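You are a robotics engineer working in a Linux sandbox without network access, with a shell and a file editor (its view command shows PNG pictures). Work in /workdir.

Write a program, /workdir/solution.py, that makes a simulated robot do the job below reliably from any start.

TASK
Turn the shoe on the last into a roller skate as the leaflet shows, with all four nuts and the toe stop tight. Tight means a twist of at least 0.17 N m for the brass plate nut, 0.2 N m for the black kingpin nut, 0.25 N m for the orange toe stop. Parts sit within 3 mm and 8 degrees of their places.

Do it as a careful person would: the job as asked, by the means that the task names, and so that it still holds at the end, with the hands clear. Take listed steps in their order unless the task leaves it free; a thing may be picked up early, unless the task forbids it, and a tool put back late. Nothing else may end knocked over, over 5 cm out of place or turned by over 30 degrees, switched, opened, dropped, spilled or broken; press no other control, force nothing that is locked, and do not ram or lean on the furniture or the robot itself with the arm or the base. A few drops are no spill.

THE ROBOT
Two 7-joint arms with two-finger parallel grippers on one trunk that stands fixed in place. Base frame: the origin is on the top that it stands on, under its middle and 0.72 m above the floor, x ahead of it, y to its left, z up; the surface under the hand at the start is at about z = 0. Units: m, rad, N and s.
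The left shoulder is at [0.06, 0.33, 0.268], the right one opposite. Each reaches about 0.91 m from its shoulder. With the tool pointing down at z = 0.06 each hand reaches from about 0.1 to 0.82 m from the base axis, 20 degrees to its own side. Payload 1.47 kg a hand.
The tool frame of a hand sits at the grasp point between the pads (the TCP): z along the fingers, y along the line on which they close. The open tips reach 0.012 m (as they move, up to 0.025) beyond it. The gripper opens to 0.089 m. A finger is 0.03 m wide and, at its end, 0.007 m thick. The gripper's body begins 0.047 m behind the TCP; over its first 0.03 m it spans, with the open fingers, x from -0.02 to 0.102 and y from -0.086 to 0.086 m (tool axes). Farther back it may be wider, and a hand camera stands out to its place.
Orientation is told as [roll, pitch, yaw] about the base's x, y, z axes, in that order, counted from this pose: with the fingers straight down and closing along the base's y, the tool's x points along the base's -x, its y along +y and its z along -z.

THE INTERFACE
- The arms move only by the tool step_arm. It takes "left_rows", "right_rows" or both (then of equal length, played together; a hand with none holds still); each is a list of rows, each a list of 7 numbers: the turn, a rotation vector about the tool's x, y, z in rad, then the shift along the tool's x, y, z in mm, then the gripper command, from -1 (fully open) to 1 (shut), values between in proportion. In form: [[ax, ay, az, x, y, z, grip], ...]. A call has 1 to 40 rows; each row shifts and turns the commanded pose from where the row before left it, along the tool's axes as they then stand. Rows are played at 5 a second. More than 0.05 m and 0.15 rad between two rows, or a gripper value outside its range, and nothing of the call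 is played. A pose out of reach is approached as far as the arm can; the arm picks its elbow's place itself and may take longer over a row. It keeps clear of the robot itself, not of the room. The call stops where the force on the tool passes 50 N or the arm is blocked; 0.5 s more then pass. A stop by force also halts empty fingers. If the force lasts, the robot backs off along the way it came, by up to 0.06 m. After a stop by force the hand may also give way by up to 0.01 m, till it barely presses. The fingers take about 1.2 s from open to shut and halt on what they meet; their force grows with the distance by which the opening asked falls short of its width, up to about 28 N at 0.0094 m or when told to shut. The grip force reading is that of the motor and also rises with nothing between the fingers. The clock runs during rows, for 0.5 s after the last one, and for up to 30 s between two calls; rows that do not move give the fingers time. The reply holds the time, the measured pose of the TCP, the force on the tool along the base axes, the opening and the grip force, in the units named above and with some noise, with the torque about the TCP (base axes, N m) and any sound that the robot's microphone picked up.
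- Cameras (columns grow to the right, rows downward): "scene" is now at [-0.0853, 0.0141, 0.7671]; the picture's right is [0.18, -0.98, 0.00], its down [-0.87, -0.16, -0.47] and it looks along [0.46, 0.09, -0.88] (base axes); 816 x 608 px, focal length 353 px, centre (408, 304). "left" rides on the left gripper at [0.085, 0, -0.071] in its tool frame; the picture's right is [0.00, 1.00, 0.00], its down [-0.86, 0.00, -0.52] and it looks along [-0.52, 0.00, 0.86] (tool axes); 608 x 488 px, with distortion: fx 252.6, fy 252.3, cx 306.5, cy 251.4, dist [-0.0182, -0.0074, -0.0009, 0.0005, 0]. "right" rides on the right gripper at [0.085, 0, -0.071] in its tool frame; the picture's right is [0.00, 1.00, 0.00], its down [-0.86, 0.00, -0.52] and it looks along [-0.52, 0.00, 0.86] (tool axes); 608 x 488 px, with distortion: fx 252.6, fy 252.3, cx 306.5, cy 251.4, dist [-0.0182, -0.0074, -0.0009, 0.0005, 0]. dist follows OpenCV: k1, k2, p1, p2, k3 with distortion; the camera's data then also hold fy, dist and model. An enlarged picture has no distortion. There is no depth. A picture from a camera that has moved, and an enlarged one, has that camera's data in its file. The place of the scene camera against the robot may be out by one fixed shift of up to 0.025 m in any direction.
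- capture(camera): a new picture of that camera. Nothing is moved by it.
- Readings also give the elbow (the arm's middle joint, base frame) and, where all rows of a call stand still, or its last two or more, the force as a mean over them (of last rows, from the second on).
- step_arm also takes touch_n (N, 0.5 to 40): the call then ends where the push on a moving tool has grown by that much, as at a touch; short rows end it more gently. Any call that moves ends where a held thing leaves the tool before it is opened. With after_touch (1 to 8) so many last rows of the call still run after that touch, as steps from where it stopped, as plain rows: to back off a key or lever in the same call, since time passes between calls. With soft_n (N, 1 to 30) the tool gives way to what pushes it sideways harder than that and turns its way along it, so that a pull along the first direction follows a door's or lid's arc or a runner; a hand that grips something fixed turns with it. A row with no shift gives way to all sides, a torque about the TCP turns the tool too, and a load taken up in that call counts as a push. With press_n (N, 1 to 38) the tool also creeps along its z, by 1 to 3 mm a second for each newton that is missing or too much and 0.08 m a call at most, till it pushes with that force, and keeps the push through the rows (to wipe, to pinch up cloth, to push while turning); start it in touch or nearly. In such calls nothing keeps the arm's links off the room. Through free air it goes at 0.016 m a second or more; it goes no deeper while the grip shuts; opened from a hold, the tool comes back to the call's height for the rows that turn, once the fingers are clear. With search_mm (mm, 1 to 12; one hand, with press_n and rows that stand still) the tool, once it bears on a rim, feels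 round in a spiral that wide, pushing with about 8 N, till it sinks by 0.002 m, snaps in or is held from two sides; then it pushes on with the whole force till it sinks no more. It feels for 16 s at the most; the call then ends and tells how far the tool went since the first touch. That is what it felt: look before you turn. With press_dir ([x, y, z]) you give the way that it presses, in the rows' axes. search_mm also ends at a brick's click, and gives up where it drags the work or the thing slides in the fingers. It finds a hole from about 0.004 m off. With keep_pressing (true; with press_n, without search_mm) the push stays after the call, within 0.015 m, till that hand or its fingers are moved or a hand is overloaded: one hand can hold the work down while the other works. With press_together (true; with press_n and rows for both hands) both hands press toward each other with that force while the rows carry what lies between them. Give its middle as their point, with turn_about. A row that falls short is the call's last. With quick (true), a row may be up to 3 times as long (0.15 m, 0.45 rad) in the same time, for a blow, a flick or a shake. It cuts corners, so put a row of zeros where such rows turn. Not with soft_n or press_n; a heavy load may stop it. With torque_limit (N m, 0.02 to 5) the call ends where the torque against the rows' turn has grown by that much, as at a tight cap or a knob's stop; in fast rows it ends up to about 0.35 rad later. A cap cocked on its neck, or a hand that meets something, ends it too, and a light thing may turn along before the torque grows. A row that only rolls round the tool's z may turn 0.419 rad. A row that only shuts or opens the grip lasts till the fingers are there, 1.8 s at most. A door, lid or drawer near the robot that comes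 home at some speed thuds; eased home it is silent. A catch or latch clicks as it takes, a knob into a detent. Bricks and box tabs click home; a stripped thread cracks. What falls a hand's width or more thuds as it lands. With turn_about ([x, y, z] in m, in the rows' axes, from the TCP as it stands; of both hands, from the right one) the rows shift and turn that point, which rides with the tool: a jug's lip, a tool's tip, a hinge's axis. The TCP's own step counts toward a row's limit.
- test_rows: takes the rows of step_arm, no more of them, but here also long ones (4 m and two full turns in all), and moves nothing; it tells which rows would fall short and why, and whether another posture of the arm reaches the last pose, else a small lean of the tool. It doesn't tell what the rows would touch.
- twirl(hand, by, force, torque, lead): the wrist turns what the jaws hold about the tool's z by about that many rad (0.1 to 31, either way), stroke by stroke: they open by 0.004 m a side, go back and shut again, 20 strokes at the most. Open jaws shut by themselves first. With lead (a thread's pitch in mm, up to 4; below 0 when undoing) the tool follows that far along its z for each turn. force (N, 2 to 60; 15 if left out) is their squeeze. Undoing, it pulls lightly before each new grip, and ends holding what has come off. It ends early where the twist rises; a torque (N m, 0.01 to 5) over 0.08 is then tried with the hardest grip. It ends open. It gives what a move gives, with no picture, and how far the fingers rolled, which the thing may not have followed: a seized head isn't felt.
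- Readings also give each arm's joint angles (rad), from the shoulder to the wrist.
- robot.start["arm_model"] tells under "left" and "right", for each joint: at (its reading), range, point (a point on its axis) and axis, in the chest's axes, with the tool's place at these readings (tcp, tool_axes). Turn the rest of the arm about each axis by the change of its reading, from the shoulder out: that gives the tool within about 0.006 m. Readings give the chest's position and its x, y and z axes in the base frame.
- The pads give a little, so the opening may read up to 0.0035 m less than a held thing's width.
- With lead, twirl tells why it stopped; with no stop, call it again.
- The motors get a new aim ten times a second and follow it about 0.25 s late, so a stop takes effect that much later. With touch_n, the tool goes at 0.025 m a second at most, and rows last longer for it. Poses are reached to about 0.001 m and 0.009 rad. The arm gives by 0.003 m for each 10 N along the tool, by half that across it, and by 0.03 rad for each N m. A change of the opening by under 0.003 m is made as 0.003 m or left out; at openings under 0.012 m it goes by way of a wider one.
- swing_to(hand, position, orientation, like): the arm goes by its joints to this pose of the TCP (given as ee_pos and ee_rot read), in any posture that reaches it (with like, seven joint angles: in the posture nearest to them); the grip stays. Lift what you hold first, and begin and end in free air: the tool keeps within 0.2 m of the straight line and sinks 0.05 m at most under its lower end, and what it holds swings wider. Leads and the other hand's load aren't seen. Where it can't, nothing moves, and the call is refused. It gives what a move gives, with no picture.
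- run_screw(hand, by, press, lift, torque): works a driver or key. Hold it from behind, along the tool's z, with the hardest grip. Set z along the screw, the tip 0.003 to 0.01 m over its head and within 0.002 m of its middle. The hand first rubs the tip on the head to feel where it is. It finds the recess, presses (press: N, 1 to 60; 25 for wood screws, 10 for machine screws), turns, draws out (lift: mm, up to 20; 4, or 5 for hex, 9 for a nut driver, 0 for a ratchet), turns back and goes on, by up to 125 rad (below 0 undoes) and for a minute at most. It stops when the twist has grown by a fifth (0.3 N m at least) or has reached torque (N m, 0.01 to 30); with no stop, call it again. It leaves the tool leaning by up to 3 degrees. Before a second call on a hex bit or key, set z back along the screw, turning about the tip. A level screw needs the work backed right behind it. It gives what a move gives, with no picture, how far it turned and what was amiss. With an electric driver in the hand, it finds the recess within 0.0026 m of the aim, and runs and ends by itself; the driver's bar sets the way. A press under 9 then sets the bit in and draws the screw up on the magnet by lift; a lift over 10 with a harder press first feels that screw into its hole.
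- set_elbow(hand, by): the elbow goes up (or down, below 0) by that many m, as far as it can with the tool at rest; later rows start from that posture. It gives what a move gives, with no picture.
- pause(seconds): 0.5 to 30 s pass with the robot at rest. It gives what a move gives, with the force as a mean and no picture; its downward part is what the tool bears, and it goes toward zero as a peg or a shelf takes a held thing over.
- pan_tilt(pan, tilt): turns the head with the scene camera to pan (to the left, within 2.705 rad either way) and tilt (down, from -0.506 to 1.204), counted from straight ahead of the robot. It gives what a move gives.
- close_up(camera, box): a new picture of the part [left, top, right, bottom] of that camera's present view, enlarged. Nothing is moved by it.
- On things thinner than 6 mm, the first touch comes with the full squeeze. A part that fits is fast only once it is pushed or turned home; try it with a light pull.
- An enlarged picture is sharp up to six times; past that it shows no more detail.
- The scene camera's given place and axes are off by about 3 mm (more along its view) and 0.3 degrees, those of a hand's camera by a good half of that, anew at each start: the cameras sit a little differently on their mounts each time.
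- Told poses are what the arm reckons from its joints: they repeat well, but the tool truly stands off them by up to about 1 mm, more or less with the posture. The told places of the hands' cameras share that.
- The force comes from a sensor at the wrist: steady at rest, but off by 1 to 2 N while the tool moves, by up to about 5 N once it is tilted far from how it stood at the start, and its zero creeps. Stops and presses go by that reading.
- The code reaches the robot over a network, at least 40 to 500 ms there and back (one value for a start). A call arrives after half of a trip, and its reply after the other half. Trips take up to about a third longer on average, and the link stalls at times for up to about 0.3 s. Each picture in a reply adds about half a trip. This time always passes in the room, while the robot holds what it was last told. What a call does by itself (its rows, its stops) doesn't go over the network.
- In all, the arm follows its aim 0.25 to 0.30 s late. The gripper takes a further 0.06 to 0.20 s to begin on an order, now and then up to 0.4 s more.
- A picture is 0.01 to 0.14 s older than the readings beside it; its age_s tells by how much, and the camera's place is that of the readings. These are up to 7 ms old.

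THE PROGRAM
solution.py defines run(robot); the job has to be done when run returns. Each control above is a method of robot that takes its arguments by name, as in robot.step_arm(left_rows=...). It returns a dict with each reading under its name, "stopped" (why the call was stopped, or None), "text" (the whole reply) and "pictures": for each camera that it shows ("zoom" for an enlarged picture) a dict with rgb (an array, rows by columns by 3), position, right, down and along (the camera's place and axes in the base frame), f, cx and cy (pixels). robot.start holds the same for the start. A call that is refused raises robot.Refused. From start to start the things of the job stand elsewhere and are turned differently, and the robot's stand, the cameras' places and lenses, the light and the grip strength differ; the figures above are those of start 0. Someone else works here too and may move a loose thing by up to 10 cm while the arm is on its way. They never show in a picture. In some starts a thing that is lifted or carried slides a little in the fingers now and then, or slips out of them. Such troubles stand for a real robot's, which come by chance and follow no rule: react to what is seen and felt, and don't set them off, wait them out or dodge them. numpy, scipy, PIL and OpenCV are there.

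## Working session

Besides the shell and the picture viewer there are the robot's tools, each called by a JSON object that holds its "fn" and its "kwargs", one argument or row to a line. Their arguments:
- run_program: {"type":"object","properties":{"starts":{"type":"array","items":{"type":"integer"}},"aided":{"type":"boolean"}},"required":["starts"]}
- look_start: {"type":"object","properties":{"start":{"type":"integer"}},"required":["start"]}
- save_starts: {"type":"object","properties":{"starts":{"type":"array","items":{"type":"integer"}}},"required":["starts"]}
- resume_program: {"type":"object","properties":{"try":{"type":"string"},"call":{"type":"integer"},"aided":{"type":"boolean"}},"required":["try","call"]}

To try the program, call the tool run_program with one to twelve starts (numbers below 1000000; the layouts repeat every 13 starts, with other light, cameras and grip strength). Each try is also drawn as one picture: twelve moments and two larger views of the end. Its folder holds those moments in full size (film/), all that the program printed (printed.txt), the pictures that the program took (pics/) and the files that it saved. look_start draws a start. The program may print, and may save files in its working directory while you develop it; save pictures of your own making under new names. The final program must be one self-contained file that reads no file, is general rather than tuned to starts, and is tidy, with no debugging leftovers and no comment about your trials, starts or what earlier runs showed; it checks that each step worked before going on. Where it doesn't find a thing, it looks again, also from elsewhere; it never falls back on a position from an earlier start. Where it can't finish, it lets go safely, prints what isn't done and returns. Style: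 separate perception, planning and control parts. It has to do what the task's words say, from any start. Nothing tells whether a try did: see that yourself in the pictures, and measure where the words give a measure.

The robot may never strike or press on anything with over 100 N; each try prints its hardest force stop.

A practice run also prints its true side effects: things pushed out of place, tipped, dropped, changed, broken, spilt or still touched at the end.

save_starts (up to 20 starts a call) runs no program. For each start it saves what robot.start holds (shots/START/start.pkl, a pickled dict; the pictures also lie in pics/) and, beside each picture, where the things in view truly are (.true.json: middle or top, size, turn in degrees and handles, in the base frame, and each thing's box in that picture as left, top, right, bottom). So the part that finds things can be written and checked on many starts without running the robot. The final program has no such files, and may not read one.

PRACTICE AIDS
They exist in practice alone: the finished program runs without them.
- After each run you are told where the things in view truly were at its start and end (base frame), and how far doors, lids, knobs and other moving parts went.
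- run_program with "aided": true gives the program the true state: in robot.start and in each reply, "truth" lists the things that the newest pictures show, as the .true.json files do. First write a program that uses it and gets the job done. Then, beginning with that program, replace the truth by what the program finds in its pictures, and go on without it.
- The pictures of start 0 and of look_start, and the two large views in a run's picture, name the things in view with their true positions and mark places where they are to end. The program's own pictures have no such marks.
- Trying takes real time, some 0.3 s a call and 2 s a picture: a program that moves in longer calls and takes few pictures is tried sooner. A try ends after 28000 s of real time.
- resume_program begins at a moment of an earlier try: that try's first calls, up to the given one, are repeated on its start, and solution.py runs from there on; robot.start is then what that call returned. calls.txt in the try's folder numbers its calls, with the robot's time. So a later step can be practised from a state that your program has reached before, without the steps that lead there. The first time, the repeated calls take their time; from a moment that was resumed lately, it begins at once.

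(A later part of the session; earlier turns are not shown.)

{"fn": "run_program", "kwargs": {
  "starts": [26,27,28,29,30,31,32,33,34,35,37,38],
  "aided": true
}}

```text
start 26: the program ran to its end; ended at 921 s after 651 calls; force stops 0; side effects: none; picture: runs/015_start26/film.png
truly, at the start (base frame, m): blue skate plate middle [0.412, 0.053, 0.049], turned 90.0 degrees; red truck cushion middle [0.221, 0.477, 0.012], turned -29.0 degrees; skate truck middle [0.369, -0.18, 0.035], turned 179.0 degrees; white truck cushion middle [0.347, 0.223, 0.017], turned -102.0 degrees; cushion retainer middle [0.287, 0.369, 0.021], turned 90.0 degrees; red truck cushion middle [0.346, 0.457, 0.017], turned 14.0 degrees; skate truck middle [0.438, -0.351, 0.033], turned -87.0 degrees; white truck cushion middle [0.36, 0.132, 0.017], turned -119.0 degrees; cushion retainer middle [0.287, 0.431, 0.021], turned 90.0 degrees; green toe spacer middle [0.454, -0.178, 0.016], turned 37.0 degrees; brass plate nut middle [0.221, 0.366, 0.017], turned -152.0 degrees; black kingpin nut middle [0.285, 0.313, 0.017], turned -151.0 degrees; brass plate nut middle [0.175, 0.22, 0.017], turned -104.0 degrees; black kingpin nut middle [0.28, 0.228, 0.017], turned -38.0 degrees; orange toe stop middle [0.24, -0.265, 0.027], turned 165.0 degrees; skate shoe middle [0.267, 0.05, 0.09], turned 90.0 degrees
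truly, at the end (base frame, m): blue skate plate middle [0.267, 0.057, 0.179], turned 90.0 degrees; red truck cushion middle [0.221, 0.477, 0.012], turned -29.0 degrees; skate truck middle [0.369, -0.18, 0.035], turned 179.0 degrees; white truck cushion middle [0.347, 0.223, 0.017], turned -102.0 degrees; cushion retainer middle [0.287, 0.369, 0.021], turned 90.0 degrees; red truck cushion middle [0.346, 0.457, 0.017], turned 14.0 degrees; skate truck middle [0.438, -0.351, 0.033], turned -87.0 degrees; white truck cushion middle [0.36, 0.132, 0.017], turned -119.0 degrees; cushion retainer middle [0.287, 0.431, 0.021], turned 90.0 degrees; green toe spacer middle [0.454, -0.178, 0.016], turned 37.0 degrees; brass plate nut middle [0.267, 0.013, 0.162], turned -163.0 degrees; black kingpin nut middle [0.285, 0.313, 0.017], turned -151.0 degrees; brass plate nut middle [0.175, 0.22, 0.017], turned -104.0 degrees; black kingpin nut middle [0.28, 0.228, 0.017], turned -38.0 degrees; orange toe stop middle [0.24, -0.265, 0.027], turned 165.0 degrees
192 brass nut at the heel: the brass nut cannot be looked at
392 brass nut at the toe: the brass nut cannot be looked at
452 brass nut at the toe: the brass nut cannot be looked at
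509 brass nut at the toe: the brass nut cannot be looked at
568 brass nut at the toe: the brass nut cannot be looked at
627 brass nut at the toe: the brass nut cannot be looked at
687 brass nut at the toe: the brass nut cannot be looked at
741 brass nut at the toe: the brass nut cannot be looked at
801 brass nut at the toe: the brass nut cannot be looked at
858 brass nut at the toe: the brass nut cannot be looked at
917 brass nut at the toe: the brass nut cannot be looked at
917 Stopped: the brass nut at the toe could not be fitted.
917 Not done: brass nut at the toe, red cushion at the heel, red cushion at the toe, truck at the heel, truck at the toe, white cushion at the heel, white cushion at the toe, retainer at the heel, retainer at the toe, black nut at the heel, black nut at the toe, green spacer, toe stop.
end 921.3 cpu 205

start 27: the program ran to its end; ended at 602 s after 352 calls; force stops 0; side effects: none; picture: runs/015_start27/film.png
truly, at the start (base frame, m): blue skate plate middle [0.412, 0.053, 0.049], turned 90.0 degrees; red truck cushion middle [0.332, 0.435, 0.017], turned -45.0 degrees; skate truck middle [0.201, -0.201, 0.035], turned 10.0 degrees; white truck cushion middle [0.474, 0.014, 0.012], turned -125.0 degrees; cushion retainer middle [0.287, 0.369, 0.021], turned 90.0 degrees; red truck cushion middle [0.477, 0.36, 0.011], turned 82.0 degrees; skate truck middle [0.269, -0.357, 0.038], turned -65.0 degrees; white truck cushion middle [0.181, 0.292, 0.017], turned 139.0 degrees; cushion retainer middle [0.287, 0.431, 0.021], turned 90.0 degrees; green toe spacer middle [0.455, -0.201, 0.016], turned 135.0 degrees; brass plate nut middle [0.36, 0.18, 0.017], turned -64.0 degrees; black kingpin nut middle [0.474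, 0.238, 0.013], turned 90.0 degrees; brass plate nut middle [0.364, 0.297, 0.017], turned -96.0 degrees; black kingpin nut middle [0.18, 0.238, 0.017], turned -19.0 degrees; orange toe stop middle [0.388, -0.34, 0.027], turned -66.0 degrees; skate shoe middle [0.267, 0.05, 0.09], turned 90.0 degrees
truly, at the end (base frame, m): blue skate plate middle [0.267, 0.058, 0.179], turned 90.0 degrees; red truck cushion middle [0.267, -0.023, 0.169], turned -123.0 degrees; skate truck middle [0.201, -0.2, 0.035], turned 10.0 degrees; white truck cushion middle [0.474, 0.014, 0.012], turned -126.0 degrees; cushion retainer middle [0.287, 0.369, 0.021], turned 90.0 degrees; red truck cushion middle [0.267, 0.093, 0.169], turned 158.0 degrees; skate truck middle [0.266, -0.042, 0.187], turned -90.0 degrees; white truck cushion middle [0.181, 0.292, 0.017], turned 139.0 degrees; green toe spacer middle [0.455, -0.201, 0.016], turned 135.0 degrees; brass plate nut middle [0.267, 0.014, 0.162], turned -58.0 degrees; black kingpin nut middle [0.475, 0.238, 0.013], turned 90.0 degrees; brass plate nut middle [0.267, 0.056, 0.162], turned -75.0 degrees; black kingpin nut middle [0.18, 0.238, 0.017], turned -19.0 degrees; orange toe stop middle [0.388, -0.34, 0.027], turned -66.0 degrees
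507 truck at the heel: there is no way to take the truck
552 truck at the toe: there is no way to take the truck
557 truck at the toe: there is no way to take the truck
562 truck at the toe: there is no way to take the truck
567 truck at the toe: there is no way to take the truck
572 truck at the toe: there is no way to take the truck
577 truck at the toe: there is no way to take the truck
582 truck at the toe: there is no way to take the truck
586 truck at the toe: there is no way to take the truck
591 truck at the toe: there is no way to take the truck
596 truck at the toe: there is no way to take the truck
596 Stopped: the truck at the toe could not be fitted.
596 Not done: truck at the toe, white cushion at the heel, white cushion at the toe, retainer at the heel, retainer at the toe, black nut at the heel, black nut at the toe, green spacer, toe stop.
end 602.2 cpu 89

start 28: the program ran to its end; ended at 1576 s after 789 calls; force stops 0; side effects: none; picture: runs/015_start28/film.png
truly, at the start (base frame, m): blue skate plate middle [0.412, 0.053, 0.049], turned 90.0 degrees; red truck cushion middle [0.203, 0.292, 0.017], turned 139.0 degrees; skate truck middle [0.272, -0.181, 0.038], turned 90.0 degrees; white truck cushion middle [0.459, 0.281, 0.017], turned 137.0 degrees; cushion retainer middle [0.287, 0.369, 0.021], turned 90.0 degrees; red truck cushion middle [0.24, 0.396, 0.017], turned 64.0 degrees; skate truck middle [0.298, -0.359, 0.034], turned 91.0 degrees; white truck cushion middle [0.332, 0.369, 0.017], turned 19.0 degrees; cushion retainer middle [0.287, 0.431, 0.021], turned 90.0 degrees; green toe spacer middle [0.184, -0.127, 0.016], turned 84.0 degrees; brass plate nut middle [0.364, 0.484, 0.01], turned 179.0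 degrees; black kingpin nut middle [0.385, 0.23, 0.017], turned 37.0 degrees; brass plate nut middle [0.431, 0.406, 0.017], turned -152.0 degrees; black kingpin nut middle [0.442, 0.349, 0.017], turned -121.0 degrees; orange toe stop middle [0.42, -0.362, 0.027], turned -30.0 degrees; skate shoe middle [0.267, 0.05, 0.09], turned 90.0 degrees
truly, at the end (base frame, m): blue skate plate middle [0.267, 0.058, 0.179], turned 93.0 degrees; red truck cushion middle [0.203, 0.292, 0.017], turned 139.0 degrees; skate truck middle [0.272, -0.181, 0.038], turned 90.0 degrees; white truck cushion middle [0.459, 0.281, 0.017], turned 137.0 degrees; cushion retainer middle [0.287, 0.369, 0.021], turned 90.0 degrees; red truck cushion middle [0.24, 0.396, 0.017], turned 64.0 degrees; skate truck middle [0.298, -0.359, 0.034], turned 91.0 degrees; white truck cushion middle [0.332, 0.369, 0.017], turned 19.0 degrees; cushion retainer middle [0.287, 0.431, 0.021], turned 90.0 degrees; green toe spacer middle [0.184, -0.127, 0.016], turned 84.0 degrees; brass plate nut middle [0.269, 0.055, 0.163], turned -4.0 degrees; black kingpin nut middle [0.385, 0.23, 0.017], turned 37.0 degrees; brass plate nut middle [0.269, 0.013, 0.162], turned 163.0 degrees; black kingpin nut middle [0.442, 0.349, 0.017], turned -121.0 degrees; orange toe stop middle [0.42, -0.362, 0.027], turned -30.0 degrees
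346 brass nut at the toe: there is no way to take the brass nut
592 brass nut at the toe: the brass nut at the toe does not get tight
784 brass nut at the toe: the brass nut at the toe does not get tight
973 brass nut at the toe: the brass nut at the toe does not get tight
1167 brass nut at the toe: the brass nut at the toe does not get tight
1176 brass nut at the toe: the fingers met something on their way to the brass nut
1368 brass nut at the toe: the brass nut at the toe does not get tight
1559 brass nut at the toe: the brass nut at the toe does not get tight
1568 brass nut at the toe: the fingers met something on their way to the brass nut
1572 Stopped: the brass nut at the toe could not be fitted.
1572 Not done: brass nut at the toe, red cushion at the heel, red cushion at the toe, truck at the heel, truck at the toe, white cushion at the heel, white cushion at the toe, retainer at the heel, retainer at the toe, black nut at the heel, black nut at the toe, green spacer, toe stop.
end 1575.5 cpu 72

start 29: the program ran to its end; ended at 804 s after 537 calls; force stops 4, the hardest at 67 N; side effects: skate shoe was pushed out of place; picture: runs/015_start29/film.png
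truly, at the start (base frame, m): blue skate plate middle [0.412, 0.053, 0.049], turned 90.0 degrees; red truck cushion middle [0.231, 0.384, 0.017], turned 168.0 degrees; skate truck middle [0.314, -0.264, 0.035], turned 11.0 degrees; white truck cushion middle [0.415, 0.449, 0.017], turned -154.0 degrees; cushion retainer middle [0.287, 0.369, 0.021], turned 90.0 degrees; red truck cushion middle [0.464, 0.175, 0.017], turned -41.0 degrees; skate truck middle [0.222, -0.313, 0.035], turned 174.0 degrees; white truck cushion middle [0.434, 0.226, 0.017], turned -105.0 degrees; cushion retainer middle [0.287, 0.431, 0.021], turned 90.0 degrees; green toe spacer middle [0.211, -0.216, 0.016], turned -35.0 degrees; brass plate nut middle [0.36, 0.347, 0.017], turned 76.0 degrees; black kingpin nut middle [0.176, 0.311, 0.017], turned -5.0 degrees; brass plate nut middle [0.463, -0.033, 0.017], turned -171.0 degrees; black kingpin nut middle [0.402, 0.372, 0.017], turned -161.0 degrees; orange toe stop middle [0.296, -0.156, 0.027], turned 86.0 degrees; skate shoe middle [0.267, 0.05, 0.09], turned 90.0 degrees
truly, at the end (base frame, m): blue skate plate middle [0.358, -0.067, 0.188], turned 16.0 degrees; skate truck middle [0.261, -0.094, 0.188], turned -164.0 degrees; cushion retainer middle [0.279, -0.088, 0.197], turned -83.0 degrees; red truck cushion middle [0.392, -0.058, 0.179], turned -119.0 degrees; skate truck middle [0.409, -0.053, 0.198], turned 15.0 degrees; white truck cushion middle [0.391, -0.058, 0.196], turned -106.0 degrees; cushion retainer middle [0.39, -0.058, 0.205], turned -77.0 degrees; green toe spacer middle [0.211, -0.216, 0.016], turned -34.0 degrees; brass plate nut middle [0.316, -0.079, 0.168], turned -22.0 degrees; black kingpin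 nut middle [0.176, 0.31, 0.017], turned -5.0 degrees; brass plate nut middle [0.357, -0.067, 0.171], turned 102.0 degrees; black kingpin nut middle [0.348, 0.049, 0.022], turned 50.0 degrees; orange toe stop middle [0.317, -0.306, 0.027], turned 37.0 degrees
708 black nut at the heel: there is no way to take the black nut
715 black nut at the heel: the right arm was stopped on its way
748 black nut at the heel: the black nut at the heel is not between the jaws
774 black nut at the heel: the left arm was stopped on its way
775 black nut at the heel: the black nut has been moved
778 black nut at the heel: the black nut has been moved
782 black nut at the heel: the black nut has been moved
792 black nut at the heel: the black nut has been moved
800 black nut at the heel: the right arm was stopped on its way
802 black nut at the heel: the right arm was stopped on its way
802 Stopped: the black nut at the heel could not be fitted.
802 Not done: black nut at the heel, black nut at the toe, green spacer, toe stop.
end 804.4 cpu 138

start 30: the program ran to its end; ended at 341 s after 276 calls; force stops 0; side effects: none; picture: runs/015_start30/film.png
truly, at the start (base frame, m): blue skate plate middle [0.412, 0.053, 0.049], turned 90.0 degrees; red truck cushion middle [0.364, 0.195, 0.017], turned -160.0 degrees; skate truck middle [0.205, -0.18, 0.035], turned 139.0 degrees; white truck cushion middle [0.331, 0.3, 0.017], turned -46.0 degrees; cushion retainer middle [0.287, 0.369, 0.021], turned 90.0 degrees; red truck cushion middle [0.463, 0.16, 0.017], turned -174.0 degrees; skate truck middle [0.335, -0.381, 0.031], turned 117.0 degrees; white truck cushion middle [0.213, 0.251, 0.017], turned 51.0 degrees; cushion retainer middle [0.287, 0.431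, 0.021], turned 90.0 degrees; green toe spacer middle [0.303, -0.241, 0.016], turned 133.0 degrees; brass plate nut middle [0.183, 0.322, 0.017], turned 24.0 degrees; black kingpin nut middle [0.373, 0.401, 0.017], turned 7.0 degrees; brass plate nut middle [0.228, 0.307, 0.017], turned 118.0 degrees; black kingpin nut middle [0.396, 0.468, 0.017], turned -110.0 degrees; orange toe stop middle [0.442, -0.287, 0.027], turned 62.0 degrees; skate shoe middle [0.267, 0.05, 0.09], turned 90.0 degrees
truly, at the end (base frame, m): blue skate plate middle [0.412, 0.053, 0.049], turned 90.0 degrees; red truck cushion middle [0.364, 0.195, 0.017], turned -160.0 degrees; skate truck middle [0.205, -0.18, 0.035], turned 139.0 degrees; white truck cushion middle [0.331, 0.3, 0.017], turned -46.0 degrees; cushion retainer middle [0.287, 0.369, 0.021], turned 90.0 degrees; red truck cushion middle [0.463, 0.16, 0.017], turned -174.0 degrees; skate truck middle [0.335, -0.381, 0.031], turned 117.0 degrees; white truck cushion middle [0.213, 0.251, 0.017], turned 51.0 degrees; green toe spacer middle [0.303, -0.241, 0.016], turned 133.0 degrees; brass plate nut middle [0.183, 0.322, 0.017], turned 24.0 degrees; black kingpin nut middle [0.373, 0.401, 0.017], turned 7.0 degrees; brass plate nut middle [0.228, 0.307, 0.017], turned 118.0 degrees; black kingpin nut middle [0.396, 0.468, 0.017], turned -110.0 degrees; orange toe stop middle [0.442, -0.287, 0.027], turned 62.0 degrees
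302 plate: there is no way to take the plate
305 plate: there is no way to take the plate
309 plate: there is no way to take the plate
312 plate: there is no way to take the plate
316 plate: there is no way to take the plate
319 plate: there is no way to take the plate
323 plate: there is no way to take the plate
327 plate: there is no way to take the plate
331 plate: there is no way to take the plate
335 plate: there is no way to take the plate
335 Stopped: the plate could not be fitted.
335 Not done: plate, brass nut at the heel, brass nut at the toe, red cushion at the heel, red cushion at the toe, truck at the heel, truck at the toe, white cushion at the heel, white cushion at the toe, retainer at the heel, retainer at the toe, black nut at the heel, black nut at the toe, green spacer, toe stop.
end 341.2 cpu 124

start 31: the program ran to its end; ended at 1223 s after 644 calls; force stops 0; side effects: none; picture: runs/015_start31/film.png
truly, at the start (base frame, m): blue skate plate middle [0.412, 0.053, 0.049], turned 90.0 degrees; red truck cushion middle [0.484, 0.393, 0.011], turned 85.0 degrees; skate truck middle [0.258, -0.171, 0.035], turned -45.0 degrees; white truck cushion middle [0.175, 0.102, 0.017], turned -7.0 degrees; cushion retainer middle [0.287, 0.369, 0.021], turned 90.0 degrees; red truck cushion middle [0.235, 0.478, 0.012], turned -112.0 degrees; skate truck middle [0.355, -0.399, 0.025], turned 92.0 degrees; white truck cushion middle [0.371, 0.258, 0.017], turned -6.0 degrees; cushion retainer middle [0.287, 0.431, 0.021], turned 90.0 degrees; green toe spacer middle [0.378, -0.154, 0.016], turned 128.0 degrees; brass plate nut middle [0.477, 0.074, 0.011], turned -100.0 degrees; black kingpin nut middle [0.264, 0.319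, 0.017], turned 77.0 degrees; brass plate nut middle [0.426, 0.456, 0.017], turned 7.0 degrees; black kingpin nut middle [0.431, 0.228, 0.017], turned 18.0 degrees; orange toe stop middle [0.215, -0.321, 0.027], turned 149.0 degrees; skate shoe middle [0.267, 0.05, 0.09], turned 90.0 degrees
truly, at the end (base frame, m): blue skate plate middle [0.269, 0.056, 0.179], turned 90.0 degrees; skate truck middle [0.269, -0.043, 0.186], turned -92.0 degrees; skate truck middle [0.27, 0.11, 0.186], turned 89.0 degrees; green toe spacer middle [0.27, 0.163, 0.161], turned 128.0 degrees; brass plate nut middle [0.269, 0.055, 0.162], turned -159.0 degrees; black kingpin nut middle [0.269, 0.091, 0.203], turned 85.0 degrees; brass plate nut middle [0.268, 0.013, 0.162], turned 28.0 degrees; black kingpin nut middle [0.269, -0.025, 0.203], turned 11.0 degrees; orange toe stop middle [0.269, 0.163, 0.182], turned 107.0 degrees
end 1223.0 cpu 123

start 32: the program ran to its end; ended at 227 s after 136 calls; force stops 0; side effects: none; picture: runs/015_start32/film.png
truly, at the start (base frame, m): blue skate plate middle [0.412, 0.053, 0.049], turned 90.0 degrees; red truck cushion middle [0.385, 0.422, 0.017], turned -156.0 degrees; skate truck middle [0.272, -0.181, 0.038], turned 90.0 degrees; white truck cushion middle [0.458, 0.289, 0.017], turned -169.0 degrees; cushion retainer middle [0.287, 0.369, 0.021], turned 90.0 degrees; red truck cushion middle [0.367, 0.153, 0.017], turned 177.0 degrees; skate truck middle [0.257, -0.403, 0.027], turned 106.0 degrees; white truck cushion middle [0.294, 0.236, 0.017], turned 63.0 degrees; cushion retainer middle [0.287, 0.431, 0.021], turned 90.0 degrees; green toe spacer middle [0.452, -0.336, 0.016], turned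 87.0 degrees; brass plate nut middle [0.384, 0.292, 0.017], turned -60.0 degrees; black kingpin nut middle [0.196, 0.361, 0.017], turned -107.0 degrees; brass plate nut middle [0.428, 0.391, 0.017], turned 164.0 degrees; black kingpin nut middle [0.2, 0.46, 0.017], turned 94.0 degrees; orange toe stop middle [0.388, -0.346, 0.027], turned 109.0 degrees; skate shoe middle [0.267, 0.05, 0.09], turned 90.0 degrees
truly, at the end (base frame, m): blue skate plate middle [0.412, 0.053, 0.049], turned 90.0 degrees; red truck cushion middle [0.385, 0.422, 0.017], turned -156.0 degrees; skate truck middle [0.272, -0.181, 0.038], turned 90.0 degrees; white truck cushion middle [0.458, 0.289, 0.017], turned -169.0 degrees; cushion retainer middle [0.287, 0.369, 0.021], turned 90.0 degrees; red truck cushion middle [0.367, 0.153, 0.017], turned 177.0 degrees; skate truck middle [0.257, -0.403, 0.027], turned 106.0 degrees; white truck cushion middle [0.294, 0.236, 0.017], turned 63.0 degrees; cushion retainer middle [0.287, 0.431, 0.021], turned 90.0 degrees; green toe spacer middle [0.452, -0.336, 0.016], turned 87.0 degrees; brass plate nut middle [0.384, 0.292, 0.017], turned -60.0 degrees; brass plate nut middle [0.428, 0.391, 0.017], turned 164.0 degrees; black kingpin nut middle [0.2, 0.46, 0.017], turned 94.0 degrees; orange toe stop middle [0.388, -0.346, 0.027], turned 109.0 degrees
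177 plate: there is no way to take the plate
182 plate: there is no way to take the plate
187 plate: there is no way to take the plate
192 plate: there is no way to take the plate
197 plate: there is no way to take the plate
202 plate: there is no way to take the plate
206 plate: there is no way to take the plate
210 plate: there is no way to take the plate
216 plate: there is no way to take the plate
221 plate: there is no way to take the plate
221 Stopped: the plate could not be fitted.
221 Not done: plate, brass nut at the heel, brass nut at the toe, red cushion at the heel, red cushion at the toe, truck at the heel, truck at the toe, white cushion at the heel, white cushion at the toe, retainer at the heel, retainer at the toe, black nut at the heel, black nut at the toe, green spacer, toe stop.
end 227.2 cpu 69

start 33: the program ran to its end; ended at 1205 s after 834 calls; force stops 0; side effects: none; picture: runs/015_start33/film.png
truly, at the start (base frame, m): blue skate plate middle [0.412, 0.053, 0.049], turned 90.0 degrees; red truck cushion middle [0.407, 0.468, 0.017], turned 80.0 degrees; skate truck middle [0.23, -0.335, 0.036], turned -93.0 degrees; white truck cushion middle [0.403, 0.27, 0.017], turned -134.0 degrees; cushion retainer middle [0.287, 0.369, 0.021], turned 90.0 degrees; red truck cushion middle [0.241, 0.434, 0.017], turned 77.0 degrees; skate truck middle [0.4, -0.377, 0.032], turned 112.0 degrees; white truck cushion middle [0.198, 0.277, 0.017], turned 29.0 degrees; cushion retainer middle [0.287, 0.431, 0.021], turned 90.0 degrees; green toe spacer middle [0.308, -0.141, 0.016], turned 101.0 degrees; brass plate nut middle [0.456, 0.18, 0.017], turned 92.0 degrees; black kingpin nut middle [0.458, 0.413, 0.017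], turned -122.0 degrees; brass plate nut middle [0.172, 0.195, 0.017], turned -104.0 degrees; black kingpin nut middle [0.315, 0.266, 0.017], turned -126.0 degrees; orange toe stop middle [0.381, -0.236, 0.027], turned 118.0 degrees; skate shoe middle [0.267, 0.05, 0.09], turned 90.0 degrees
truly, at the end (base frame, m): blue skate plate middle [0.268, 0.057, 0.179], turned 90.0 degrees; red truck cushion middle [0.407, 0.468, 0.017], turned 80.0 degrees; skate truck middle [0.23, -0.335, 0.036], turned -93.0 degrees; white truck cushion middle [0.403, 0.27, 0.017], turned -134.0 degrees; cushion retainer middle [0.287, 0.369, 0.021], turned 90.0 degrees; skate truck middle [0.4, -0.377, 0.032], turned 113.0 degrees; white truck cushion middle [0.198, 0.277, 0.017], turned 29.0 degrees; green toe spacer middle [0.308, -0.141, 0.016], turned 101.0 degrees; brass plate nut middle [0.267, 0.013, 0.162], turned 82.0 degrees; black kingpin nut middle [0.458, 0.413, 0.017], turned -122.0 degrees; brass plate nut middle [0.172, 0.195, 0.017], turned -104.0 degrees; black kingpin nut middle [0.315, 0.266, 0.017], turned -126.0 degrees; orange toe stop middle [0.381, -0.236, 0.027], turned 118.0 degrees
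637 brass nut at the toe: the brass nut cannot be looked at
642 brass nut at the toe: the brass nut has been moved
716 brass nut at the toe: the brass nut cannot be looked at
789 brass nut at the toe: the brass nut cannot be looked at
861 brass nut at the toe: the brass nut cannot be looked at
931 brass nut at the toe: the brass nut cannot be looked at
1001 brass nut at the toe: the brass nut cannot be looked at
1070 brass nut at the toe: the brass nut cannot be looked at
1138 brass nut at the toe: the brass nut cannot be looked at
1201 brass nut at the toe: the brass nut cannot be looked at
1201 Stopped: the brass nut at the toe could not be fitted.
1201 Not done: brass nut at the toe, red cushion at the heel, red cushion at the toe, truck at the heel, truck at the toe, white cushion at the heel, white cushion at the toe, retainer at the heel, retainer at the toe, black nut at the heel, black nut at the toe, green spacer, toe stop.
end 1204.8 cpu 293

start 34: the program ran to its end; ended at 641 s after 227 calls; force stops 0; side effects: none; picture: runs/015_start34/film.png
truly, at the start (base frame, m): blue skate plate middle [0.412, 0.053, 0.049], turned 90.0 degrees; red truck cushion middle [0.173, -0.043, 0.017], turned 35.0 degrees; skate truck middle [0.327, -0.143, 0.035], turned -105.0 degrees; white truck cushion middle [0.262, 0.304, 0.017], turned 14.0 degrees; cushion retainer middle [0.287, 0.369, 0.021], turned 90.0 degrees; red truck cushion middle [0.248, 0.397, 0.017], turned 76.0 degrees; skate truck middle [0.379, -0.32, 0.035], turned -27.0 degrees; white truck cushion middle [0.222, 0.468, 0.017], turned -151.0 degrees; cushion retainer middle [0.287, 0.431, 0.021], turned 90.0 degrees; green toe spacer middle [0.279, -0.269,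 0.016], turned -135.0 degrees; brass plate nut middle [0.451, 0.386, 0.017], turned -73.0 degrees; black kingpin nut middle [0.177, 0.261, 0.017], turned 26.0 degrees; brass plate nut middle [0.176, 0.154, 0.017], turned 12.0 degrees; black kingpin nut middle [0.478, 0.209, 0.012], turned -90.0 degrees; orange toe stop middle [0.241, -0.436, 0.016], turned 135.0 degrees; skate shoe middle [0.267, 0.05, 0.09], turned 90.0 degrees
truly, at the end (base frame, m): blue skate plate middle [0.267, 0.056, 0.179], turned 91.0 degrees; red truck cushion middle [0.173, -0.043, 0.017], turned 35.0 degrees; skate truck middle [0.327, -0.143, 0.035], turned -105.0 degrees; white truck cushion middle [0.262, 0.304, 0.017], turned 14.0 degrees; cushion retainer middle [0.287, 0.369, 0.021], turned 90.0 degrees; skate truck middle [0.379, -0.32, 0.035], turned -27.0 degrees; green toe spacer middle [0.279, -0.269, 0.016], turned -135.0 degrees; brass plate nut middle [0.267, 0.013, 0.162], turned -85.0 degrees; black kingpin nut middle [0.177, 0.261, 0.017], turned 26.0 degrees; brass plate nut middle [0.176, 0.154, 0.017], turned 12.0 degrees; black kingpin nut middle [0.478, 0.209, 0.012], turned -90.0 degrees; orange toe stop middle [0.241, -0.436, 0.016], turned 135.0 degrees
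206 brass nut at the heel: there is no way to take the brass nut
354 brass nut at the toe: there is no way to take the brass nut
378 brass nut at the toe: there is no way to take the brass nut
402 brass nut at the toe: there is no way to take the brass nut
432 brass nut at the toe: there is no way to take the brass nut
462 brass nut at the toe: there is no way to take the brass nut
492 brass nut at the toe: there is no way to take the brass nut
519 brass nut at the toe: there is no way to take the brass nut
549 brass nut at the toe: there is no way to take the brass nut
575 brass nut at the toe: there is no way to take the brass nut
604 brass nut at the toe: there is no way to take the brass nut
604 Stopped: the brass nut at the toe could not be fitted.
604 Not done: brass nut at the toe, red cushion at the heel, red cushion at the toe, truck at the heel, truck at the toe, white cushion at the heel, white cushion at the toe, retainer at the heel, retainer at the toe, black nut at the heel, black nut at the toe, green spacer, toe stop.
end 640.7 cpu 351

start 35: the program ran to its end; ended at 1193 s after 923 calls; force stops 0; side effects: skate high is still touched; picture: runs/015_start35/film.png
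truly, at the start (base frame, m): blue skate plate middle [0.412, 0.053, 0.049], turned 90.0 degrees; red truck cushion middle [0.337, 0.432, 0.017], turned 79.0 degrees; skate truck middle [0.207, -0.207, 0.035], turned -133.0 degrees; white truck cushion middle [0.461, 0.31, 0.017], turned -166.0 degrees; cushion retainer middle [0.287, 0.369, 0.021], turned 90.0 degrees; red truck cushion middle [0.284, 0.305, 0.017], turned -31.0 degrees; skate truck middle [0.316, -0.332, 0.035], turned 1.0 degrees; white truck cushion middle [0.182, 0.231, 0.017], turned -22.0 degrees; cushion retainer middle [0.287, 0.431, 0.021], turned 90.0 degrees; green toe spacer middle [0.241, -0.321, 0.016], turned -156.0 degrees; brass plate nut middle [0.304, 0.232, 0.017], turned 35.0 degrees; black kingpin nut middle [0.211, 0.421, 0.017], turned 61.0 degrees; brass plate nut middle [0.477, 0.141, 0.011], turned -169.0 degrees; black kingpin nut middle [0.216, 0.302, 0.017], turned -97.0 degrees; orange toe stop middle [0.347, -0.161, 0.027], turned 90.0 degrees; skate shoe middle [0.267, 0.05, 0.09], turned 90.0 degrees
truly, at the end (base frame, m): blue skate plate middle [0.267, 0.056, 0.179], turned 90.0 degrees; red truck cushion middle [0.267, -0.024, 0.169], turned 18.0 degrees; skate truck middle [0.268, 0.11, 0.187], turned 90.0 degrees; white truck cushion middle [0.267, -0.025, 0.186], turned -163.0 degrees; cushion retainer middle [0.287, 0.369, 0.021], turned 90.0 degrees; red truck cushion middle [0.267, 0.091, 0.169], turned -76.0 degrees; skate truck middle [0.267, -0.044, 0.187], turned -90.0 degrees; white truck cushion middle [0.183, 0.231, 0.047], turned -24.0 degrees; cushion retainer middle [0.287, 0.431, 0.021], turned 90.0 degrees; brass plate nut middle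 [0.267, 0.013, 0.162], turned 28.0 degrees; black kingpin nut middle [0.211, 0.421, 0.017], turned 61.0 degrees; brass plate nut middle [0.267, 0.055, 0.162], turned -161.0 degrees; black kingpin nut middle [0.216, 0.302, 0.017], turned -97.0 degrees; orange toe stop middle [0.347, -0.161, 0.027], turned 90.0 degrees; skate shoe middle [0.267, 0.05, 0.09], turned 90.0 degrees; skate board middle [0.317, 0.05, 0.018], turned 90.0 degrees
509 truck at the toe: the truck left the fingers
623 white cushion at the toe: there is no way to take the white cushion
680 white cushion at the toe: there is no way to take the white cushion
751 white cushion at the toe: there is no way to take the white cushion
824 white cushion at the toe: there is no way to take the white cushion
915 white cushion at the toe: there is no way to take the white cushion
1028 white cushion at the toe: there is no place for the white cushion
1028 white cushion at the toe: there is no place for the white cushion
1028 white cushion at the toe: there is no place for the white cushion
1028 white cushion at the toe: there is no place for the white cushion
1028 white cushion at the toe: there is no place for the white cushion
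1028 white cushion at the toe: there is no place for the white cushion
1028 white cushion at the toe: there is no place for the white cushion
1028 white cushion at the toe: there is no place for the white cushion
1028 white cushion at the toe: there is no place for the white cushion
1028 Stopped: the white cushion at the toe could not be fitted.
1028 Not done: white cushion at the toe, retainer at the heel, retainer at the toe, black nut at the heel, black nut at the toe, green spacer, toe stop.
1028 The hand is not clear: there is no place for the white cushion.
end 1028.5 cpu 441

start 37: the program ran to its end; ended at 3003 s after 1846 calls; force stops 0; side effects: none; picture: runs/015_start37/film.png
truly, at the start (base frame, m): blue skate plate middle [0.412, 0.003, 0.049], turned 90.0 degrees; red truck cushion middle [0.196, 0.307, 0.017], turned 35.0 degrees; skate truck middle [0.217, -0.189, 0.035], turned -88.0 degrees; white truck cushion middle [0.275, 0.438, 0.011], turned 0.0 degrees; cushion retainer middle [0.287, 0.319, 0.021], turned 90.0 degrees; red truck cushion middle [0.456, 0.272, 0.017], turned 19.0 degrees; skate truck middle [0.284, -0.284, 0.035], turned -75.0 degrees; white truck cushion middle [0.341, 0.192, 0.017], turned 145.0 degrees; cushion retainer middle [0.287, 0.381, 0.021], turned 90.0 degrees; green toe spacer middle [0.452, -0.367, 0.016], turned 43.0 degrees; brass plate nut middle [0.205, 0.246, 0.017], turned -174.0 degrees; black kingpin nut middle [0.353, 0.238, 0.017], turned 141.0 degrees; brass plate nut middle [0.195, 0.204, 0.017], turned 168.0 degrees; black kingpin nut middle [0.284, 0.188, 0.017], turned -131.0 degrees; orange toe stop middle [0.381, -0.419, 0.027], turned -99.0 degrees; skate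 shoe middle [0.267, 0.0, 0.09], turned 90.0 degrees
truly, at the end (base frame, m): blue skate plate middle [0.268, 0.01, 0.179], turned 89.0 degrees; skate truck middle [0.269, 0.064, 0.186], turned 86.0 degrees; red truck cushion middle [0.265, -0.071, 0.168], turned 17.0 degrees; skate truck middle [0.266, -0.09, 0.186], turned -91.0 degrees; green toe spacer middle [0.27, 0.117, 0.162], turned 55.0 degrees; brass plate nut middle [0.267, 0.007, 0.162], turned 93.0 degrees; black kingpin nut middle [0.269, 0.045, 0.203], turned 132.0 degrees; brass plate nut middle [0.266, -0.035, 0.162], turned 154.0 degrees; black kingpin nut middle [0.266, -0.071, 0.203], turned -140.0 degrees; orange toe stop middle [0.291, 0.102, 0.176], turned -131.0 degrees
437 red cushion at the heel: there is no way to take the red cushion
532 red cushion at the toe: there is no way to take the red cushion
603 red cushion at the toe: there is no way to take the red cushion
673 red cushion at the toe: there is no way to take the red cushion
751 red cushion at the toe: there is no way to take the red cushion
824 red cushion at the toe: there is no way to take the red cushion
862 red cushion at the toe: the right arm was stopped on its way
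943 red cushion at the toe: there is no way to take the red cushion
1104 truck at the toe: the truck left the fingers
1140 truck at the toe: the truck has been moved
1709 toe stop: the toe stop is not between the jaws
1854 toe stop: no toe stop is to be found
1982 toe stop: no toe stop is to be found
2128 toe stop: no toe stop is to be found
2276 toe stop: no toe stop is to be found
2421 toe stop: no toe stop is to be found
2561 toe stop: no toe stop is to be found
2705 toe stop: no toe stop is to be found
2845 toe stop: no toe stop is to be found
2990 toe stop: no toe stop is to be found
2998 Stopped: the toe stop could not be fitted.
2998 Not done: toe stop.
end 3002.7 cpu 493

start 38: the program ran to its end; ended at 1368 s after 920 calls; force stops 0; side effects: none; picture: runs/015_start38/film.png
truly, at the start (base frame, m): blue skate plate middle [0.412, 0.053, 0.049], turned 90.0 degrees; red truck cushion middle [0.36, 0.029, 0.017], turned -32.0 degrees; skate truck middle [0.222, -0.208, 0.035], turned -125.0 degrees; white truck cushion middle [0.464, 0.433, 0.017], turned -76.0 degrees; cushion retainer middle [0.287, 0.369, 0.021], turned 90.0 degrees; red truck cushion middle [0.253, 0.248, 0.017], turned 138.0 degrees; skate truck middle [0.415, -0.396, 0.025], turned 90.0 degrees; white truck cushion middle [0.197, 0.323, 0.017], turned -170.0 degrees; cushion retainer middle [0.287, 0.431, 0.021], turned 90.0 degrees; green toe spacer middle [0.465, -0.089, 0.016], turned 48.0 degrees; brass plate nut middle [0.22, 0.443, 0.017], turned -48.0 degrees; black kingpin nut middle [0.35, 0.414, 0.017], turned -87.0 degrees; brass plate nut middle [0.371, 0.315, 0.017], turned -81.0 degrees; black kingpin nut middle [0.199, 0.236, 0.017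], turned -132.0 degrees; orange toe stop middle [0.461, -0.261, 0.027], turned -93.0 degrees; skate shoe middle [0.267, 0.05, 0.09], turned 90.0 degrees
truly, at the end (base frame, m): blue skate plate middle [0.288, 0.055, 0.179], turned 81.0 degrees; skate truck middle [0.271, -0.043, 0.187], turned -98.0 degrees; white truck cushion middle [0.274, -0.024, 0.186], turned -138.0 degrees; cushion retainer middle [0.287, 0.369, 0.021], turned 90.0 degrees; red truck cushion middle [0.293, 0.089, 0.169], turned 144.0 degrees; skate truck middle [0.306, 0.106, 0.184], turned 54.0 degrees; white truck cushion middle [0.262, 0.096, 0.157], turned -60.0 degrees; cushion retainer middle [0.287, 0.431, 0.021], turned 90.0 degrees; green toe spacer middle [0.465, -0.089, 0.016], turned 48.0 degrees; brass plate nut middle [0.287, 0.053, 0.162], turned -69.0 degrees; black kingpin nut middle [0.35, 0.414, 0.017], turned -87.0 degrees; brass plate nut middle [0.28, 0.011, 0.162], turned -100.0 degrees; black kingpin nut middle [0.199, 0.236, 0.017], turned -132.0 degrees; orange toe stop middle [0.461, -0.261, 0.027], turned -93.0 degrees
627 white cushion at the heel: there is no way to take the white cushion
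720 white cushion at the toe: there is no way to take the white cushion
781 white cushion at the toe: there is no way to take the white cushion
861 white cushion at the toe: there is no way to take the white cushion
935 white cushion at the toe: the fingers met something on their way to the white cushion
1165 white cushion at the toe: the white cushion has been moved
1303 white cushion at the toe: the white cushion has been moved
1348 white cushion at the toe: the white cushion has been moved
1350 white cushion at the toe: the white cushion has been moved
1353 white cushion at the toe: the white cushion has been moved
1363 Stopped: the white cushion at the toe could not be fitted.
1363 Not done: white cushion at the toe, retainer at the heel, retainer at the toe, black nut at the heel, black nut at the toe, green spacer, toe stop.
end 1367.7 cpu 315
```

```bash
cd /workdir; ls; ls runs | tail -30; wc -l src/*
```

```text
dev
pics
runs
shots
solution.py
src
start0
011_start10
011_start3
011_start4
012_start10
013_start13
013_start14
013_start15
013_start16
013_start17
013_start18
013_start19
013_start20
013_start21
013_start22
013_start24
013_start25
014_start14
014_start23
015_start26
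015_start27
015_start28
015_start29
015_start30
015_start31
015_start32
015_start33
015_start34
015_start35
015_start37
015_start38
  269 src/a_geometry.py
  176 src/b_kit.py
  170 src/c1_fitting.py
  255 src/c2_finding.py
  194 src/d_motion.py
  154 src/e_grasping.py
  181 src/f_arm.py
  176 src/g_looking.py
  276 src/h_handling.py
 1851 total
```

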